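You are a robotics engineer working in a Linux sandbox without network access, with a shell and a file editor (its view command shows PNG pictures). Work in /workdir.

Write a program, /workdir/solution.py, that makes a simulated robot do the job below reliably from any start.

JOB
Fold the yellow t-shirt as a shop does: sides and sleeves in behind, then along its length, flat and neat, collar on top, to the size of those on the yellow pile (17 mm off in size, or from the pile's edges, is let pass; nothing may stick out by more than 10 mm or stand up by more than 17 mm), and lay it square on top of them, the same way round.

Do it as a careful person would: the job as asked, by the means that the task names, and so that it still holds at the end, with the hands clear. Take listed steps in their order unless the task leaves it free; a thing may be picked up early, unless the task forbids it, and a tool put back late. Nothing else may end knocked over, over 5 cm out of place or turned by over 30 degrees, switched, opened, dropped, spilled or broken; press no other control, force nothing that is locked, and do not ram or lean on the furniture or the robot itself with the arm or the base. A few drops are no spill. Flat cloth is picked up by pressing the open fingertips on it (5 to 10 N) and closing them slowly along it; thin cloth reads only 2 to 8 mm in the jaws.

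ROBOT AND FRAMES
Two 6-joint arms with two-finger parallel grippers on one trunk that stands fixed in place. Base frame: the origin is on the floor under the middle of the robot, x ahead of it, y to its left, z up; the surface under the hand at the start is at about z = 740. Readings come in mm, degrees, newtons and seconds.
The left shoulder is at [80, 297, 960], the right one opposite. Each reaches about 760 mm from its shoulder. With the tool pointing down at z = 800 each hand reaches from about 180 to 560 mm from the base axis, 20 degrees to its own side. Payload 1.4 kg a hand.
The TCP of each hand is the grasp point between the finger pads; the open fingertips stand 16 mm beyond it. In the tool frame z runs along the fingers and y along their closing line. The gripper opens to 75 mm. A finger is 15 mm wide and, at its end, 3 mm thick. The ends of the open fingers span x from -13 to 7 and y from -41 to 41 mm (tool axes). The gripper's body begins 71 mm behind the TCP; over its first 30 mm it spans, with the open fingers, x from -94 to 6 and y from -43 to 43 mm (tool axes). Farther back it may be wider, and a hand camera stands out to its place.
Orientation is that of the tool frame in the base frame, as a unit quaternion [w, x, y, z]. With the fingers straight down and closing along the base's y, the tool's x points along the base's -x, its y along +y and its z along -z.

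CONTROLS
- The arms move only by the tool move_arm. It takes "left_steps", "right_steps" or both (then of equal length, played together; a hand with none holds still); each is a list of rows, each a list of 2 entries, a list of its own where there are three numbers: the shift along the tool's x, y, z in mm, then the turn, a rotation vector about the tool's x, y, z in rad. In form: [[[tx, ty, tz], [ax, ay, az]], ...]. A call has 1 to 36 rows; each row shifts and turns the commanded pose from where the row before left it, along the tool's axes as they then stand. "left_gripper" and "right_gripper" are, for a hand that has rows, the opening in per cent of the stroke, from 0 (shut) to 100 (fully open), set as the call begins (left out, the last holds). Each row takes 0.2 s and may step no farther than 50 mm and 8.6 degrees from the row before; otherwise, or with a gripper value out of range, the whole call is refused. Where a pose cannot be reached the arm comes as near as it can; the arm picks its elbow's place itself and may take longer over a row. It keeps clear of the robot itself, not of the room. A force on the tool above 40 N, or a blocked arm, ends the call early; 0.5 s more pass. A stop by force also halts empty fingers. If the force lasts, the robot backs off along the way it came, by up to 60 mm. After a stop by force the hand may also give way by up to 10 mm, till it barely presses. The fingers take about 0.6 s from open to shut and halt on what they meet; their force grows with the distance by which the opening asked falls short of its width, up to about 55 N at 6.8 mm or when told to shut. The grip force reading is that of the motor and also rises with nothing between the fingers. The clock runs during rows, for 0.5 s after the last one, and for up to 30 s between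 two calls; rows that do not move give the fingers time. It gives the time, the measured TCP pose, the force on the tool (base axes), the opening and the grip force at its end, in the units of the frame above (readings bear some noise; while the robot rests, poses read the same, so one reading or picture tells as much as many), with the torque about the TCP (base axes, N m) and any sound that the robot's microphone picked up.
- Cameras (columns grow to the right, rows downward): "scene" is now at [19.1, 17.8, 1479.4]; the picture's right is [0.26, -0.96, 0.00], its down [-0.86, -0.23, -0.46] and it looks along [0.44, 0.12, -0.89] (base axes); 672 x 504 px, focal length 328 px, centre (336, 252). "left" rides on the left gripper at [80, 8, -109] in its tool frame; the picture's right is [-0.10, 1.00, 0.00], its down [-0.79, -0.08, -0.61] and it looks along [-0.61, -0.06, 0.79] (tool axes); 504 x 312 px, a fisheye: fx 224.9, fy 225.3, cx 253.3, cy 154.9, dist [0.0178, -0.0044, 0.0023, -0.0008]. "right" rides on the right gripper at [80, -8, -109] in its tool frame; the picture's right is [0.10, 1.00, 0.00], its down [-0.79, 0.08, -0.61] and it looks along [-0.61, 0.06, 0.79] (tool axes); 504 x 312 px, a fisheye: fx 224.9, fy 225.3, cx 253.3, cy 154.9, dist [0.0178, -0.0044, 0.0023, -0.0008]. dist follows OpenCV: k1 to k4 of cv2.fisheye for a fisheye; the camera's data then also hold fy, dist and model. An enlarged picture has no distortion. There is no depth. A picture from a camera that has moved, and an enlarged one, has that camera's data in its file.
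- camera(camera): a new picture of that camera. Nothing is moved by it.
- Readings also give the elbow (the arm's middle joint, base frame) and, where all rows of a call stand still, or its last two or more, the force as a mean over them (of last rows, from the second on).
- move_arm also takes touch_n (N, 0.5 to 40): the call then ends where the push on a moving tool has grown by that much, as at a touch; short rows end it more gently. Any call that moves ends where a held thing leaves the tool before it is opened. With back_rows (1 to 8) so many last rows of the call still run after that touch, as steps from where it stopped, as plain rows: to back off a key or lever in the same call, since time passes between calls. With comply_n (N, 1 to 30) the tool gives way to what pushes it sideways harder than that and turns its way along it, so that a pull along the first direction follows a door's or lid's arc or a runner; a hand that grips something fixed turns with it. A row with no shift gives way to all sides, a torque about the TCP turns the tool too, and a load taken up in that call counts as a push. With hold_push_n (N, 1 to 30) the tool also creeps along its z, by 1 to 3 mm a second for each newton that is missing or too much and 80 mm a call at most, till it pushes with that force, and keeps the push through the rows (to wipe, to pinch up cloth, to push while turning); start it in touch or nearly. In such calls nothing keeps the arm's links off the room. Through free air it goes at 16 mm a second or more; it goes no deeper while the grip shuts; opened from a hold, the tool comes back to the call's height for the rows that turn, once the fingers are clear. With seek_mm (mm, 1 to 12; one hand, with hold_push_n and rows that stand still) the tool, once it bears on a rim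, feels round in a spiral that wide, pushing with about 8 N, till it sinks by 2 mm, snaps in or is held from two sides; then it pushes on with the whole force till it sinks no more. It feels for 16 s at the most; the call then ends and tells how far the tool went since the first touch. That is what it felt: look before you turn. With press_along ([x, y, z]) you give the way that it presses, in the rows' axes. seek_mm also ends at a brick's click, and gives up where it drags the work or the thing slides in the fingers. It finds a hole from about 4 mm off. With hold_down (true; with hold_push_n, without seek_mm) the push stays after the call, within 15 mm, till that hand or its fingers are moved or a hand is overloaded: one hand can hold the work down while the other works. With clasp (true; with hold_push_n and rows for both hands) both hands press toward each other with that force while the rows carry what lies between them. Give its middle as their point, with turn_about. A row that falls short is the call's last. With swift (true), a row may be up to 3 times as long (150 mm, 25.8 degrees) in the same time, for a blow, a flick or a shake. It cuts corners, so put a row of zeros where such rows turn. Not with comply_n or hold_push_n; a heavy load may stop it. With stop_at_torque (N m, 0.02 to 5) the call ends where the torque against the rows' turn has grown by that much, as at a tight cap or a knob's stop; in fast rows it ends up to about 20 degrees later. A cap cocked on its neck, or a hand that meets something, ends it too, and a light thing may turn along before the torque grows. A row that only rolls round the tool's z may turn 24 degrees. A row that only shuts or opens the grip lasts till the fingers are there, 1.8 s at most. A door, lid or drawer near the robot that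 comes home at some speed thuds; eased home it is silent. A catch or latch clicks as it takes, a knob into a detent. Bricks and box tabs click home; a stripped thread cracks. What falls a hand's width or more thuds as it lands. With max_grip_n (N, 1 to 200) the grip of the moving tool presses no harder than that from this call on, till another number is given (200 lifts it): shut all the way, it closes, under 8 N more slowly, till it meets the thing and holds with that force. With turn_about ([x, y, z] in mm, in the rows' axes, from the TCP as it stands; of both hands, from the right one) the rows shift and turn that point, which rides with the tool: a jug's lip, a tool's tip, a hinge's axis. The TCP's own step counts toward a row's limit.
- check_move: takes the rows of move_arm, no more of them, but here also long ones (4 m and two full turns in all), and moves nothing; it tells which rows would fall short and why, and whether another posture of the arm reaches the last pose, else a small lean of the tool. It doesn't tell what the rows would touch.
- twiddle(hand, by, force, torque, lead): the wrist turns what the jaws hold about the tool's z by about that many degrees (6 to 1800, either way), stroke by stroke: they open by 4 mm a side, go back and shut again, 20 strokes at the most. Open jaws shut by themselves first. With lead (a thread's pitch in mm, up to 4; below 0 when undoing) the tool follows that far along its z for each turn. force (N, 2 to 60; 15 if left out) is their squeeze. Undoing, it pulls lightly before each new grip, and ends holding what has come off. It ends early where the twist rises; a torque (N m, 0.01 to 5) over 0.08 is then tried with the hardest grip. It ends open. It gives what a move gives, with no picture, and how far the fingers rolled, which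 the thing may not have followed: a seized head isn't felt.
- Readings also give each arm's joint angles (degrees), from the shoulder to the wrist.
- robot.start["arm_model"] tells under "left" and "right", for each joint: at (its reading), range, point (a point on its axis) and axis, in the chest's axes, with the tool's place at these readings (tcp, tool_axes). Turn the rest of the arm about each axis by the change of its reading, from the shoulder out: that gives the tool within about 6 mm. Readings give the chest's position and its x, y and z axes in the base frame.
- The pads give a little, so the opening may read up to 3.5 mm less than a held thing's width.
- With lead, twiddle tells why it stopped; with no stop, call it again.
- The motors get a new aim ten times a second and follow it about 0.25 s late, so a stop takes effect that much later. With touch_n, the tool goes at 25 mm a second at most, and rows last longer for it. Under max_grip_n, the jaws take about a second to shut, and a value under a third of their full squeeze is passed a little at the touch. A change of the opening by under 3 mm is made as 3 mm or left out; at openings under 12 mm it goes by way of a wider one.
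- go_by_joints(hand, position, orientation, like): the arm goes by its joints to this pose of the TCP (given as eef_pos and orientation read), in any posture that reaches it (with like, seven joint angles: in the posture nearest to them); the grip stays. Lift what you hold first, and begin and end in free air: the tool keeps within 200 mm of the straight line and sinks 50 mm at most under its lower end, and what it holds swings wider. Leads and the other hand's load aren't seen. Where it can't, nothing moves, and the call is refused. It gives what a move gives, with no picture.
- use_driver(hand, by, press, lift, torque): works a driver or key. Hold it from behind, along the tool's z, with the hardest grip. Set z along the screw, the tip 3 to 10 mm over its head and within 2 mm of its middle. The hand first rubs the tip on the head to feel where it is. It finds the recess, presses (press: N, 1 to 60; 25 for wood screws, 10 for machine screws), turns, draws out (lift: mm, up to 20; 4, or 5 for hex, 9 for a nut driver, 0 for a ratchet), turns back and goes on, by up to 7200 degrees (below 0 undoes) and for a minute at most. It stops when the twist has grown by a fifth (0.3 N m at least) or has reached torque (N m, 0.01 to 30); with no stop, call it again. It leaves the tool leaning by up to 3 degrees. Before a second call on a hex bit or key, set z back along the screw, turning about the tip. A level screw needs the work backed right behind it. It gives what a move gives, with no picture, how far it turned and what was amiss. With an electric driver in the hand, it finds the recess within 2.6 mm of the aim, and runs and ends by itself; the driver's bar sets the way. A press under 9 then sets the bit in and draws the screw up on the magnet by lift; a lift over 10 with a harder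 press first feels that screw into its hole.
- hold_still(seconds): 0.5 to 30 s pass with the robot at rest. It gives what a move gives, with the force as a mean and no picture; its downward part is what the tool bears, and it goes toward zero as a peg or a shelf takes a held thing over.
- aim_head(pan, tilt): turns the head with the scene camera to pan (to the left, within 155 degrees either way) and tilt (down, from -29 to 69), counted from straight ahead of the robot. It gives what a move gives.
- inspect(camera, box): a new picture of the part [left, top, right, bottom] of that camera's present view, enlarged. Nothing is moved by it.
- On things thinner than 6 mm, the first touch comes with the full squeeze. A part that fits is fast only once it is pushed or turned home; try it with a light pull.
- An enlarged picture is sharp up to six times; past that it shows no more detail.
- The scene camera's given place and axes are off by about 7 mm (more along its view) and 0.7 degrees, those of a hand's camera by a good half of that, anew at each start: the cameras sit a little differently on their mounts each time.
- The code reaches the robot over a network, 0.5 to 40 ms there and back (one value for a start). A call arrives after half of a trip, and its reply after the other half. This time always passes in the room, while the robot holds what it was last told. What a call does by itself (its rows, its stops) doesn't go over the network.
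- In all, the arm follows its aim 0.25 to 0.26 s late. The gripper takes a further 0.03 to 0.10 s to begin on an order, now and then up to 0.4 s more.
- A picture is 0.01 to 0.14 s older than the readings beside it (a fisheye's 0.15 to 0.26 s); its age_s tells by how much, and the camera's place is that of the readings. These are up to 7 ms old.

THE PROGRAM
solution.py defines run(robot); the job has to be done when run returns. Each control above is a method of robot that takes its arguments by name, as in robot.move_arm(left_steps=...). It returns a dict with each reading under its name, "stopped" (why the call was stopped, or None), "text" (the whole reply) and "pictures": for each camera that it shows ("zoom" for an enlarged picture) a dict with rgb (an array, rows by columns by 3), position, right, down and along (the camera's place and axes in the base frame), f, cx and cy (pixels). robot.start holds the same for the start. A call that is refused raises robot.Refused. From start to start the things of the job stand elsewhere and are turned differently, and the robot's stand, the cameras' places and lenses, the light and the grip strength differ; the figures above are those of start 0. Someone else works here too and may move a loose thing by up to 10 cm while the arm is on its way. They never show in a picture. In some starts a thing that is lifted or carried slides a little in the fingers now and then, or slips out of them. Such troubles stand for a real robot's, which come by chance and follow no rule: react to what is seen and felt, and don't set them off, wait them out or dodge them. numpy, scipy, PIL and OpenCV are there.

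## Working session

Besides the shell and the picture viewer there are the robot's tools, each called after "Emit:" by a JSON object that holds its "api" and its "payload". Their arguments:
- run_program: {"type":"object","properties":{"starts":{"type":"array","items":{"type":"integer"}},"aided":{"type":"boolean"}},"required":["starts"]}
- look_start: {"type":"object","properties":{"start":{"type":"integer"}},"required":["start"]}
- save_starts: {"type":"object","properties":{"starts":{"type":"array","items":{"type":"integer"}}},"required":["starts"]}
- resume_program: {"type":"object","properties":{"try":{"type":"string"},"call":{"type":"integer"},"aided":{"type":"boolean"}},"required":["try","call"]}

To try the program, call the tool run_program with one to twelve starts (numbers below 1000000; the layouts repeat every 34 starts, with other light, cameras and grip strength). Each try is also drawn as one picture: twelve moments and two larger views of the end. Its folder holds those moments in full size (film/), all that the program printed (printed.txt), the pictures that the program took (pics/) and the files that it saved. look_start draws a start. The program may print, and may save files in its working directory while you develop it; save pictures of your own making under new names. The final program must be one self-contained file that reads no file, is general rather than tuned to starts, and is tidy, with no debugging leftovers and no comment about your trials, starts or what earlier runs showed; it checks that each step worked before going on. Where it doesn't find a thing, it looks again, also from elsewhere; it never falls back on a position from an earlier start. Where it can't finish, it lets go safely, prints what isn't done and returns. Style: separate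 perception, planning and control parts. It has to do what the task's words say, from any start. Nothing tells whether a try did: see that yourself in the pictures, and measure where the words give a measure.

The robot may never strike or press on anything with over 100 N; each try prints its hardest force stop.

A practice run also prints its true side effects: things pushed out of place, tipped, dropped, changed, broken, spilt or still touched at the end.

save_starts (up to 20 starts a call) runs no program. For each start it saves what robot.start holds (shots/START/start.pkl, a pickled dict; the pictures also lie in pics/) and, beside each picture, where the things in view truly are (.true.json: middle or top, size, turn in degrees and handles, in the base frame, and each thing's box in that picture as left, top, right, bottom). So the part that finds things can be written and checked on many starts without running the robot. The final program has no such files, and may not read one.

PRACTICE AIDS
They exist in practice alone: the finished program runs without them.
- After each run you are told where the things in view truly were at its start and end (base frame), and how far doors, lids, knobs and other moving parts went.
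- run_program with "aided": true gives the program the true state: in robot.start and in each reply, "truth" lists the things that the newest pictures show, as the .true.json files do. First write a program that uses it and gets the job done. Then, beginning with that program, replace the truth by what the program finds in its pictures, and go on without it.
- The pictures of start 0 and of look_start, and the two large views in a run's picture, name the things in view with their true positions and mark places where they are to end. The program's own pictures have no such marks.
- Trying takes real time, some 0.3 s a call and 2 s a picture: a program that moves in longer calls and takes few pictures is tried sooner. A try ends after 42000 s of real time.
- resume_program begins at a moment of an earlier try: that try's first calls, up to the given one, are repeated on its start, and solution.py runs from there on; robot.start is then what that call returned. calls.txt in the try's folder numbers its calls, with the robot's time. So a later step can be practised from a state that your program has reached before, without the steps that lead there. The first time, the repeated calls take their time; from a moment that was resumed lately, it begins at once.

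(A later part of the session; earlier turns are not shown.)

```bash
cd /workdir/dev; cat ctl.py dbg.py job2.py
```

```text
# ---------------------------------------------------------------- control

FRICTION = np.radians([0.33, 1.0, 1.15, 1.85, 1.2, 1.5])     # how far each joint trails its command
STIFFNESS = np.array([80, 80, 80, 10, 10, 10.0])              # N m for each radian that a joint is held back
FINGER_POINT = np.array([5.5, 2.5, 16.0])                     # the finger's point as the hand camera sees it, jaws shut
ROW_MM, ROW_RAD = 48.0, np.radians(8.3)
STROKE = 75.0


class Arm:
    """One arm: what it was told, what it reads, and what the pictures say about its true place."""

    def __init__(self, start, hand):
        self.hand, self.chain = hand, Chain(start, hand)
        # joint offsets (6), base shift (2), camera shift (3) and turn (3) on its mount
        self.errors = np.zeros(14)
        self.doubt = np.diag(np.r_[np.radians([0.9, 1.5, 1.5, 2.2, 1.6, 2.3]), 6, 6, 4, 4, 5, [0.006] * 3] ** 2)
        self.seen_at = None
        self.read(start)
        self.command, self.lead, self.goal = self.pose, np.zeros(6), self.chain.goal(self.q, 0.0)

    def read(self, reply):
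        self.joints = np.radians(np.array(reply[self.hand + "_joint angles"])[Chain.JOINTS])
        self.pose = np.array(reply[self.hand + "_eef_pos"]), quaternion_matrix(reply[self.hand + "_orientation"])
        self.force = np.array(reply[self.hand + "_contact_force"])
        self.opening = reply[self.hand + "_opening"]

    @property
    def q(self):
        """The joints as they truly stand."""
        return self.joints + self.errors[:6]

    @property
    def tip(self):
        return self.chain.tip(self.q)

    def friction(self, q):
        """The friction grows at the shoulder with the reach."""
        reach = np.linalg.norm((self.chain.tip(q) - self.chain.points[0])[:2])
        return FRICTION * np.r_[1, 1 + 0.0027 * max(reach - 200, 0), 1 + 0.0004 * max(reach - 200, 0), 1, 1, 1]

    def bend(self, q, force):
        """How far the command must lie beyond this posture for the fingertips to push with the force."""
        tcp, tool, points, axes = self.chain.forward(q)
        return cross(axes, tcp + tool @ TIP - points) @ force / 1000 / STIFFNESS

    def commands(self, postures, force):
        """Poses to command so that the joints, for all their friction, pass through these true postures."""
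        now, lead, poses, told = self.q, self.lead, [], []
        for q in postures:
            way, band = q - now, self.friction(q)
            moves = np.abs(way) > np.radians(0.13)
            keeps = (lead * way > 0) & (np.abs(lead) > 0.6 * band) & (np.abs(lead) < 1.6 * band) & (len(postures) <= 4)
            lead = np.where(moves & ~keeps, np.sign(way) * band, lead)
            now = np.where(moves, q, now)
            told.append(now - self.errors[:6] + lead + self.bend(now, force))
            poses.append(self.chain.forward(told[-1])[:2])
        return poses, told

    def halted(self):
        """A stop has made the measured pose the commanded one."""
        self.command, self.lead = self.pose, np.zeros(6)
        self.goal = replace(self.chain.goal(self.q, self.goal.heading), slack=self.goal.slack)

    def _camera_at(self, camera, errors):
        """The hand camera's true pose if the arm had these errors."""
        read_tcp, read_tool, _, _ = self.chain.forward(self.joints)
        tcp, tool, _, _ = self.chain.forward(self.joints + errors[:6], np.r_[errors[6:8], 0])
        true = copy.copy(camera)
        true.position = tcp + tool @ (read_tool.T @ (camera.position - read_tcp) + errors[8:11])
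        true.axes = tool @ Rot.from_rotvec(errors[11:]).as_matrix() @ read_tool.T @ camera.axes
        return true

    def true_camera(self, camera):
        return self._camera_at(camera, self.errors)

    def _slopes(self, measure):
        steps = np.diag(np.sqrt(np.diag(self.doubt)) * 0.01)
        here = measure(self.errors)
        return here, np.array([(measure(self.errors + s) - here) / s.sum() for s in steps]).T

    def _accept(self, errors, doubt):
        self.errors, self.doubt = errors, (doubt + doubt.T) / 2
        self.chain.shift, self.chain.offsets = np.r_[errors[6:8], 0], errors[:6]

    def learn_fingers(self, camera):
        """Where the camera sits on its mount, from where it sees the empty fingers' points."""
        for side in (-1, 1):
            point = (FINGER_POINT + (0, self.opening / 2, 0)) * (1, side, 1)

            def pixel(errors):
                tcp, tool, _, _ = self.chain.forward(self.joints + errors[:6], np.r_[errors[6:8], 0])
                return self._camera_at(camera, errors).project(tcp + tool @ point)

            expected, slopes = self._slopes(pixel)
            seen = fingertip_pixel(camera, expected)
            spread = slopes @ self.doubt @ slopes.T + 1.5 ** 2 * np.eye(2)
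            if seen is not None and (seen - expected) @ np.linalg.solve(spread, seen - expected) < 14:
                gain = self.doubt @ slopes.T @ np.linalg.inv(spread)
                self._accept(self.errors + gain @ (seen - expected), self.doubt - gain @ slopes @ self.doubt)

    def learn_touch(self, z, error=1.5):
        """The fingertips rest on something at height z."""
        def height(errors):
            return self.chain.tip(self.joints + errors[:6])[2:]

        expected, slopes = self._slopes(height)
        spread = slopes @ self.doubt @ slopes.T + error ** 2
        gain = self.doubt @ slopes.T / spread
        note(f"  {self.hand} touch: off {expected[0] - z:.1f} sd {np.sqrt(spread[0, 0]):.1f}")
        self._accept(self.errors + gain @ (z - expected), self.doubt - gain @ slopes @ self.doubt)

    def learn_place(self, camera, grid, field, z=CLOTH_Z):
        """Where the arm truly is, from cloth edges that the scene camera has mapped. False if they don't match."""
        if self.seen_at is not None:
            moved = min(np.abs(self.joints - self.seen_at).max() / 0.4, 1.0)
            self.doubt[:6, :6] += np.eye(6) * np.radians(0.08 + 0.25 * moved) ** 2
        self.seen_at = self.joints
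        pivot, true = self.tip, self.true_camera(camera)

        def move(errors):
            other = self._camera_at(camera, errors)
            turn = other.axes @ true.axes.T
            return np.r_[other.position - pivot - turn @ (true.position - pivot), Rot.from_matrix(turn).as_rotvec()]

        _, slopes = self._slopes(move)
        prior = slopes @ self.doubt @ slopes.T
        change, posterior, share, count = register(true, grid, field, prior, pivot, z)
        surprise = change @ np.linalg.solve(prior, change)
        note(f"  {self.hand} sees: change {change[:3].round(1)} {np.degrees(change[3:]).round(1)} share {share:.2f} n {count} surprise {surprise:.0f}")
        if share < 0.45 or count < 80 or surprise > 70:
            return False
        gain = self.doubt @ slopes.T @ np.linalg.inv(prior)
        self._accept(self.errors + gain @ change, self.doubt - gain @ (prior - posterior) @ gain.T)
        return True


class Motion:
    """Moves both arms together along planned postures."""

    def __init__(self, robot):
        self.robot = robot
        self.arms = {hand: Arm(robot.start, hand) for hand in HANDS}
        self.chains = {hand: arm.chain for hand, arm in self.arms.items()}
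        self.stopped, self.fell_short = None, False

    def _read(self, reply):
        for arm in self.arms.values():
            arm.read(reply)
        self.reply = reply

    def _call(self, rows, opening=None, **options):
        for hand in rows:
            options[hand + "_steps"] = rows[hand]
            if opening is not None:
                options[hand + "_gripper"] = 100 * opening / STROKE
        self._read(self.robot.move_arm(**options))
        self.stopped = self.reply["stopped"]
        if self.stopped:
            note(f"  STOP {self.stopped}")
            for arm in self.arms.values():
                arm.halted()

    def _find_command(self, hands):
        """After a row fell short the commanded pose is unknown; a stop at the slightest push makes it the measured one."""
        for way in (1, -1, 1):
            self._call({hand: [[(self.arms[hand].pose[1].T @ UP * way * 6).tolist(), [0, 0, 0]]] * 3 for hand in hands},
                       touch_n=0.5)
            if self.stopped:
                return
        for hand in hands:
            self.arms[hand].halted()

    def follow(self, postures, opening=None, rest=0, forces=None):
        """Play lists of true postures, one a row; opening is in mm. Gives the reason if it ended early."""
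        count = max(len(way) for way in postures.values()) + rest
        forces = forces or {hand: np.zeros(3) for hand in postures}
        plans = {hand: self.arms[hand].commands(list(way) + [way[-1]] * (count - len(way)), forces[hand])
                 for hand, way in postures.items()}
        rows, last = [], {hand: self.arms[hand].command for hand in plans}
        for i in range(count):
            steps = {hand: (poses[i][0] - last[hand][0], Rot.from_matrix(last[hand][1].T @ poses[i][1]).as_rotvec())
                     for hand, (poses, _) in plans.items()}
            parts = int(max(max(np.linalg.norm(s) / ROW_MM, np.linalg.norm(t) / ROW_RAD) for s, t in steps.values())) + 1
            for _ in range(parts):
                row = {}
                for hand, (shift, turn) in steps.items():
                    place, tool = last[hand]
                    last[hand] = place + shift / parts, tool @ Rot.from_rotvec(turn / parts).as_matrix()
                    row[hand] = [(tool.T @ shift / parts).tolist(), (turn / parts).tolist()], last[hand], plans[hand][1][i]
                rows.append(row)
        for first in range(0, len(rows), 36):
            chunk = rows[first:first + 36]
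            self._call({hand: [row[hand][0] for row in chunk] for hand in plans}, opening)
            reason = self.stopped or next((text for key, text in self.reply.items() if "hand out of reach" in key), None)
            self.fell_short = bool(reason and not self.stopped)
            if reason:
                if self.fell_short:
                    note(f"  SHORT {[k[:5] for k in self.reply if 'out of reach' in k]} {reason}")
                    self._find_command(plans)
                return reason
            for hand in plans:
                arm = self.arms[hand]
                _, arm.command, told = chunk[-1][hand]
                band = 1.6 * arm.friction(arm.q)
                arm.lead = np.clip(told - arm.joints - arm.bend(arm.q, forces[hand]), -band, band)
        return None

    def postures(self):
        return {hand: arm.q for hand, arm in self.arms.items()}

    def glide(self, route, step=25.0, opening=None, rest=0, forces=None):
        """Move the fingertips through a list of {hand: goal}, in straight lines of `step` mm a row."""
        rows, starts = [], {hand: self.arms[hand].goal for hand in route[0]}
        for ends in route:
            length = max(max(np.linalg.norm(ends[h].tip - starts[h].tip) / step,
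                             np.abs(np.subtract(astuple(ends[h])[1:4], astuple(starts[h])[1:4])).max() / 6) for h in ends)
            count = max(1, int(np.ceil(length - 0.05)))
            rows += [{h: starts[h].toward(ends[h], i / count) for h in ends} for i in range(1, count + 1)]
            starts = ends
        for caution in range(3):
            postures, now, worst = {hand: [] for hand in starts}, self.postures(), (0,)
            for chain in self.chains.values():
                chain.caution = caution
            for row in rows:
                now, miss, gap = solve_both(self.chains, row, now, steady=True)
                for hand in row:
                    postures[hand].append(now[hand])
                if miss > worst[0]: worst = (miss, gap, " ".join(f"{h[0]} {row[h].tip.round()} q {np.degrees(now[h]).round()}" for h in row))
            if worst[0] > 15: note("  hard goal miss %.0f gap %.0f %s" % worst)
            for hand, goal in starts.items():
                self.arms[hand].goal = goal
            reason = self.follow(postures, opening, rest, forces)
            if not (reason and self.fell_short):
                break
            rows = rows[np.argmin([sum(np.linalg.norm(g.tip - self.arms[h].tip) for h, g in row.items()) for row in rows]):]
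        for chain in self.chains.values():
            chain.caution = 0
        return reason

    def clearance(self, postures):
        """The least gap between the two arms in these postures."""
        return ball_gaps(*(arm.chain.balls(postures.get(hand, arm.q)) for hand, arm in self.arms.items())).min()

    def travel(self, goals, opening=None):
        """Swing to the goals together, or one arm after the other where that keeps them farther apart."""
        ends, _, _ = solve_both(self.chains, goals, {h: q for h, q in self.postures().items() if h not in goals})

        def gap(order):
            at, least = {}, 40.0
            for hands in order:
                for share in np.linspace(0.1, 1, 10):
                    at.update({h: self.arms[h].q + share * (ends[h] - self.arms[h].q) for h in hands})
                    least = min(least, self.clearance(at))
            return least - 5 * len(order)

        order = max([[tuple(goals)]] + ([[("left",), ("right",)], [("right",), ("left",)]] if len(goals) > 1 else []), key=gap)
        if gap(order) < 25: note(f"  travel {order} gap {gap(order):.0f}")
        for hands in order:
            reason = self.swing({hand: ends[hand] for hand in hands}, opening)
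            if reason:
                return reason
            for hand in hands:
                self.arms[hand].goal = goals[hand]
        return None

    def swing(self, ends, opening=None, clear=850.0):
        """Go by the joints to these postures, with the empty fingertips kept high on the way."""
        count = 2
        for hand, end in ends.items():
            arm = self.arms[hand]
            poses = [arm.chain.forward(q)[:2] for q in np.linspace(arm.q, end, 9)]
            count = max(count, *(8 * max(np.linalg.norm(b[0] - a[0]) / 40, Rot.from_matrix(a[1].T @ b[1]).magnitude() / 0.125)
                                 for a, b in zip(poses, poses[1:])))
        count, postures = int(np.ceil(count)), {}
        for hand, end in ends.items():
            arm, way = self.arms[hand], []
            heights = arm.tip[2], arm.chain.tip(end)[2]
            for i, q in enumerate(np.linspace(arm.q, end, count + 1)[1:-1], 1):
                goal = arm.chain.goal(q, 0.0)
                height = min(clear, heights[0] + 25 * i, heights[1] + 25 * (count - i))
                way.append(arm.chain.solve(goal.but(UP * max(height - goal.tip[2], 0), slack=0.3), q)[0])
            postures[hand] = way + [end]
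        return self.follow(postures, opening)

    def bear(self, loads):
        """Press straight down with so many newtons, from where the fingertips rest."""
        for hand, load in loads.items():
            arm = self.arms[hand]
            band = arm.friction(arm.q)
< truncated lines 292-355 >
... % 2] - 9 - back), way

    def roomy(self, middle, angle, base, nearer):
        """Whether a hand that doesn't lean over the pile has the reach and the room for it, roughly."""
        fine = np.abs(self.offset) < PILE_HALF[1 - self.edge % 2] - 36
        for share, back in ((0.0, PUSH_START), (1.0, 0)):
            tip, way = self.contact(middle, angle, share, back)
            reach, bent = np.abs(tip - base), way / (tip - base) * np.abs(tip - base)
            fine = fine & (reach < 485 + 100 * np.maximum(bent.real, 0) + 80 * np.abs(bent.imag)) & (reach > 190)
            for corner in (tip - way * (130 + 55j), tip - way * (130 - 55j)):
                fine = fine & ((corner.real > PLATE[1, 0] + 10) | (np.abs(corner.imag) > PLATE[1, 1] + 10))
        end = self.slide(middle, angle)[0]
        return fine & (np.real(end) > np.minimum(np.real(middle), 340) - nearer) & (np.imag(end) < -235)

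    def goal(self, frame, stance, share, back=0.0, z=9.0):
        """The hand's goal; its stance is forehand (1) or backhand (-1), and a tilt."""
        middle = complex(*frame.at(PILE_HALF[0], 0))
        tip, _ = self.contact(middle, frame.angle, share, back)
        heading = wrap(frame.angle + 90 * (self.edge + 1 - stance[0])) + self.slide(middle, frame.angle, share)[1] - frame.angle
        return Goal(above((tip.real, tip.imag), z), heading, 26 * stance[0], stance[1], slack=0.05)

    def stance(self, chain, frame):
        """The best stance in which the hand doesn't lean over the pile, or None."""
        rated = []
        for side in (1, -1):
            start = self.goal(frame, (side, 0), 0)
            outward = np.sign((start.tip - chain.points[0])[:2] @ direction(start.heading + 90))
            for tilt in (0, 11, 22):
                q, least = None, 90.0
                for share, back in ((0, PUSH_START), (0.5, 0), (1, 0)):
                    goal = self.goal(frame, (side, outward * tilt), share, back)
                    q, _ = chain.solve(goal, q)
                    got = chain.goal(q, goal.heading)
                    fits = np.linalg.norm(got.tip - goal.tip) < 2 and abs(got.tilt - goal.tilt) < 5 and abs(got.heading - goal.heading) < 7
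                    least = min(least, got.lean * side if fits else -90)
                rated.append((min(least, 18) - 0.7 * tilt, least, (side, outward * tilt)))
                if least > 10: break
        return max((r for r in rated if r[1] > -4), default=[None])[-1]

PUSH_START = 22.0
def plan_push(chain, frame, miss, nearer=10):
    """The first of the one or two pushes that best bring the miss down, with its stance; None if none is worth it."""
    options = Push(*(a.ravel() for a in np.meshgrid(np.arange(4), np.r_[20:100:11, 112:330:16], np.linspace(-70, 70, 15))))
    effort = 8 + 0.05 * options.length + 6 * (options.edge % 2 == 0)
    base, middle = complex(*chain.points[0, :2]), complex(*frame.at(PILE_HALF[0], 0))
    first = np.nonzero(options.roomy(middle, frame.angle, base, nearer))[0]
    halfway = [a[first, None] for a in options.slide(middle, frame.angle)]
    then = np.where(options.roomy(*halfway, base, nearer), effort + miss(*options.slide(*halfway)), np.inf).min(1)
    cost = effort[first] + np.minimum(miss(*halfway)[:, 0], then + 12)
    for i in np.argsort(cost)[:40]:
        if cost[i] > miss(middle, frame.angle) - 8:
            break
        push = Push(*(a[first[i]] for a in astuple(options)))
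        stance = push.stance(chain, frame)
        if stance:
            return push, stance
    return None

def tow_legs(S, got, held, length, Q, top=320, hem_u=185):
    lean = {"left": 35, "right": 0}
    middle = np.mean([got[h][0] for h in got])
    def pair(xy, angle, z, slack=0.5):
        F = Frame(xy, angle)
        return {h: Goal(above(F.at(got[h][0] - middle, got[h][1] + 3 * np.sign(got[h][1])), z), angle + 90, lean[h], slack=slack) for h in HANDS}
    up, back = PILE_Z - TABLE_Z, Q.angle - 180
    tow = hem_u - (held - top) - 30
    entry = Q.at(265, 45)
    start = S.at(middle, 0)
    rest = held - hem_u
    end = 224 - (length - held) - 4
    return [[pair(start - S.u * 8, S.angle, 50), pair(start + 0.25 * (entry - start) - S.u * 40, S.angle, 200),
             pair(entry, S.angle + 0.7 * (back - S.angle), up + top), pair(Q.at(210, 0), back, up + top)],
            [pair(Q.at(tow, 0), back, up + top)], [pair(Q.at(-8, 0), back, up + rest)],
            [pair(Q.at(end * np.sin(a) - 8 * np.cos(a), 0), back, up + 30 + (rest - 30) * np.cos(a) * (1 - 0.1 * np.sin(2 * a))) for a in np.radians([20, 40, 60, 78, 90])]]

class Job:
    def __init__(self, robot):
        self.robot, self.m = robot, Motion(robot)
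        robot.aim_head(pan=-10, tilt=60)
        self.scene = None
    def zoom(self, poly, z=750):
        px = self.scene.project(np.c_[poly, np.full(len(poly), z)])
        mid, half = (px.max(0) + px.min(0)) / 2, ((px.max(0) - px.min(0)) / 2 / (4, 3)).max() * np.array([4, 3])
        half = np.minimum(half, (336, 252)); mid = np.clip(mid, half, (672, 504) - half)
        r = self.robot.inspect(camera="scene", box=[int(x) for x in np.r_[mid - half, mid + half]])
        for t in r.get("truth", []):
            if "own_corners" in t: note(f"  TRUTH top {t['top_z']} own {t['own_corners']} neck {t.get('neck')} corners {t['corners']}".replace(".0", ""))
            elif "folded" in t["name"]: note(f"  SLAB {t['centre']} {t['yaw'] + 90} tilt {t['tilt']}".replace(".0", ""))
        return Camera(r["pictures"]["zoom"])
    def look(self, poly=None, z=CLOTH_Z):
        self.m.travel(PARK)
        if poly is None:
            self.scene = Camera(self.robot.camera(camera="scene")["pictures"]["scene"])
        self.view = View([self.scene] if poly is None else [self.zoom(poly)], z)
        return self.view
    def calibrate(self, hands, field, z=CLOTH_Z):
        for h in hands:
            cam = Camera(self.robot.camera(camera=h)["pictures"][h]); a = self.m.arms[h]
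            a.learn_fingers(cam); a.learn_place(cam, self.view.grid, field, z)
    def cost(self, hand, goals):
        q, total = None, 0.0
        for goal in goals:
            q, miss = self.m.chains[hand].solve(goal, q); total += miss
        return total
    def best(self, hand, ways):
        costs = [self.cost(hand, way) for way in ways]; note(f"  costs {hand} {np.round(costs).astype(int)}")
        return ways[int(np.argmin(costs))]
    def press(self, goals, harder=0):
        m = self.m
        out = {h: (g.tip - m.chains[h].points[0]) * (1, 1, 0) for h, g in goals.items()}
        reach = {h: np.linalg.norm(o) for h, o in out.items()}
        down = {h: -UP - out[h] / reach[h] * 0.004 * max(reach[h] - 470, 0) for h in goals}
        depth = {h: np.interp(reach[h], (200, 350, 560), (8, 13, 17)) + harder for h in goals}
        m.glide([goals, {h: g.but(down[h] * depth[h]) for h, g in goals.items()}], step=12)
        for _ in range(2):
            more = {h: depth[h] - (m.arms[h].tip[2] - m.arms[h].goal.tip[2]) for h in goals}
            more = {h: m.arms[h].goal.but(down[h] * d) for h, d in more.items() if d > 4}
            if more: note("  deeper " + str(list(more))); m.glide([more], step=12)
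        state(m, "press", goals)
    def pinch(self, goals, field, opening=40, z=CLOTH_Z):
        m = self.m
        m.travel({h: g.but(UP * 70) for h, g in goals.items()}, opening)
        if field is not None: self.calibrate(goals, field, z)
        m.glide([{h: g.but(UP * 28) for h, g in goals.items()}], step=15)
        todo = dict(goals)
        for attempt in range(3):
            self.press(todo, 2 * attempt)
            m.grip(todo, 0, max_grip_n=40)
            note("  landed " + str({h: ((m.arms[h].tip - goals[h].tip).round(1), m.arms[h].opening) for h in todo}))
            todo = {h: g for h, g in todo.items() if m.arms[h].opening < 0.8}
            if not todo: return True
            note("  MISSED " + str(list(todo)))
            m.glide([{h: g.but(UP * 22) for h, g in todo.items()}], step=15)
            m.grip(todo, opening + 10 * attempt + 10)
        return False
    def release(self, ways, opening=40, sweep=None):
        m = self.m
        state(m, "laid", ways)
        m.grip(ways, opening)
        route = [{h: m.arms[h].goal.but(sweep[h] * s + UP * sweep[h][2] * (1 - s)) for h in ways} for s in (0.15, 1)] if sweep else [{h: m.arms[h].goal for h in ways}]
        m.glide(route[:2 * bool(sweep)] + [{h: route[-1][h].but(w, slack=0.5) for h, w in ways.items()}], step=20)
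    def turn(self, shape, F1, field):
        m = self.m; F0 = shape.frame
        frames = [between(F0, F1, min(1, 1.8 * s), s) for s in np.linspace(0, 1, 7)]
        def way(heading, uv, lean):
            return [Goal(above(F.at(*uv), 10 if i else 2), heading + F.angle - F0.angle, lean, slack=0.6 if i else 0) for i, F in enumerate(frames)]
        chosen = {}
        for h, holds, lean in (("left", [(30, 135)], 5), ("right", [(362, -165), (325, -205), (280, -185), (230, -135)], 20)):
            for hold in holds:
                uv = F0.local(shape.at(*hold))
                chosen[h] = self.best(h, [way(x, uv, lean)[::3] for x in range(-60, 141, 20)])
                if self.cost(h, chosen[h]) < 25: break
            note(f"  hold {h} {hold} heading {chosen[h][0].heading}")
        self.pinch({h: w[0] for h, w in chosen.items()}, field)
        ways = {h: way(w[0].heading, F0.local(m.arms[h].tip[:2]), w[0].lean) for h, w in chosen.items()}
        m.glide([{h: w[0].but(UP * 10) for h, w in ways.items()}] + [{h: w[i] for h, w in ways.items()} for i in range(1, len(frames))], step=25)
        self.release({h: UP * 55 for h in ways})
    def flip(self, shape, G, hem, shoulder, field, taut=10, top=340):
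        m = self.m; F = shape.frame
        spots = {"left": (26, -hem), "right": (394, -shoulder)}
        g = {h: Goal(above(shape.at(*spots[h]), 2), F.angle + 180, 12) for h in HANDS}
        self.pinch(g, field)
        span = np.linalg.norm((m.arms["left"].tip - m.arms["right"].tip)[:2]) + taut
        end = {"left": np.array([26, hem * 0.96]), "right": np.array([26 + span, shoulder * 0.97])}
        def line(back, z, slack=1.0):
            return {h: Goal(above(G.at(end[h][0], end[h][1] - back), z), G.angle + 180, 12, slack=slack) for h in HANDS}
        first = {h: g[h].but(np.r_[F.v * 20, 60], slack=.5) for h in HANDS}
        m.glide([first, line(335, top)], step=35)
        state(m, "top"); self.zoom(rect(G, -60, 500, 330), 900)
        m.glide([line(250, 235), line(45, 38), line(0, 14, .5)], step=25)
        self.release({h: np.r_[G.v * 12, 55] for h in g})
    def fold_over(self, shape, edge, field, margin=20, sweep_z=12, opening=36):
        """fold the near flap over so that its edge comes to v = edge(u)"""
        m = self.m; F = shape.frame
        inside = {"left": 30, "right": margin}
        rim = {"left": (16, -164.5), "right": (329, -255)}
        g = {h: Goal(above(shape.at(*rim[h]) + F.v * (inside[h] - opening / 2), 2), F.angle + 180, 8) for h in HANDS}
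        self.pinch(g, field, opening)
        got = {h: F.local(m.arms[h].tip[:2]) for h in g}; note(f"  got {got}")
        def arc(a, z=None):
            goals = {}
            for h in HANDS:
                u = got[h][0]; r = edge(u) - got[h][1]
                v = edge(u) - r * np.cos(a) - {"left": 14, "right": 16}[h] * a / np.pi
                goals[h] = replace(g[h], tip=above(F.at(u, v), z if z is not None else 8 + 0.8 * r * np.sin(a) + 22 * a / np.pi), slack=.4)
            return goals
        m.glide([arc(a) for a in np.radians([25, 55, 90, 125, 155, 175])] + [arc(np.pi, 18)], step=22)
        self.release({h: np.r_[F.v * 12, 50] for h in g}, 24, {"left": np.r_[F.v * 30, -5], "right": np.r_[F.v * 50, sweep_z - 18]})
    def push(self, Q, push, stance):
        m = self.m; arm = m.arms["right"]
        middle, angle = push.slide(complex(*Q.at(108, 0)), Q.angle)
        note(f"  push {push.edge} {push.length:.0f} {push.offset:.0f} stance {stance[0]} {stance[1]:.0f} from {Q.at(108, 0)} {Q.angle:.1f} to {middle:.0f} {angle:.1f}")
        opening = np.interp(abs(stance[1]), (0, 11, 22), (60, 44, 28)); opening = min(opening, 2 * (PILE_HALF[1 - push.edge % 2] - 14 - abs(push.offset)))
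        rise = (opening / 2 + 3) * abs(np.sin(np.radians(stance[1])))
        start = push.goal(Q, stance, 0, PUSH_START, rise)
        m.travel({"right": start.but(UP * 85)}, opening)
        m.glide([{"right": start.but(UP * 28)}], step=20)
        self.press({"right": start}, -3, learn=False)
        if arm.tip[2] > start.tip[2] + 18:
            note("  BLOCKED"); m.glide([{"right": start.but(UP * 90)}]); return Q
        arm.learn_touch(start.tip[2])
        m.glide([{"right": start.but(UP * 6)}] + [{"right": push.goal(Q, stance, s, 0, rise + 7)} for s in np.linspace(0, 1, int(push.length / 20) + 2)], step=16)
        state(m, "pushed", ["right"])
        m.glide([{"right": push.goal(Q, stance, 1, 22, 16)}, {"right": push.goal(Q, stance, 1, 40, 95).but(slack=0.5)}], step=25)
        return centred((middle.real, middle.imag), angle, 216)
    def tow_fold(self, S, length, corners, Q, field, inside=26, top=320, hem_u=185, sweep_z=26, opening=40):
        m = self.m
        lean = {"left": 35, "right": 0}
        g = {h: Goal(above(S.at(corners[h][0] - inside + opening / 2, corners[h][1]), 2), S.angle + 90, lean[h], slack=0.05) for h in HANDS}
        self.pinch(g, field, opening, 748)
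        got = {h: S.local(m.arms[h].tip[:2]) for h in g}; note(f"  got {got}")
        held = np.mean([corners[h][0] for h in g]) - inside + 4
        for name, leg in zip(("lifted", "towed", "stood", "turned"), tow_legs(S, got, held, length, Q, top, hem_u)):
            m.glide(leg, step=23); state(m, name); self.zoom(rect(Q, -100, 450, 260), 830)
        self.release({h: np.r_[Q.u * 12, 50] for h in g}, 26, {h: np.r_[Q.u * 45, sweep_z - 30] for h in g})

def near(middle, angle, room=(0, 0, 0), pull=0.0):
    def miss(at, turned):
        off = np.abs([np.real(at) - middle[0], np.imag(at) - middle[1], 2 * (turned - angle)])
        return np.sqrt(sum(np.maximum(o - r, 0) ** 2 for o, r in zip(off, np.array(room) * (1, 1, 2)))) + pull * np.sqrt((off ** 2).sum(0))
    return miss

def workplace(strip):
    """How far a place of the pile is from one where both hands can lay the strip on it."""
    def miss(at, angle):
        corner = at + np.exp(1j * np.radians(angle)) * complex(*PILE_HALF)
        local = np.abs((corner - complex(*strip.at(215, 0))) / complex(*strip.u) + 0j)
        corner = (corner - complex(*strip.at(215, 0))) / complex(*strip.u)
        gap = np.hypot(np.maximum(np.abs(corner.real) - 215, 0), np.maximum(np.abs(corner.imag) - 95, 0))
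        beyond = [305 - np.real(at), np.real(at) - 450, -265 - np.imag(at), 2 * (3 - angle), 2 * (angle - 28), 2 * (62 - gap)]
        return np.sqrt(sum(np.maximum(b, 0) ** 2 for b in beyond)) + 0.12 * np.hypot(np.abs(at - (375 - 240j)), 3 * (angle - 18))
    return miss
```

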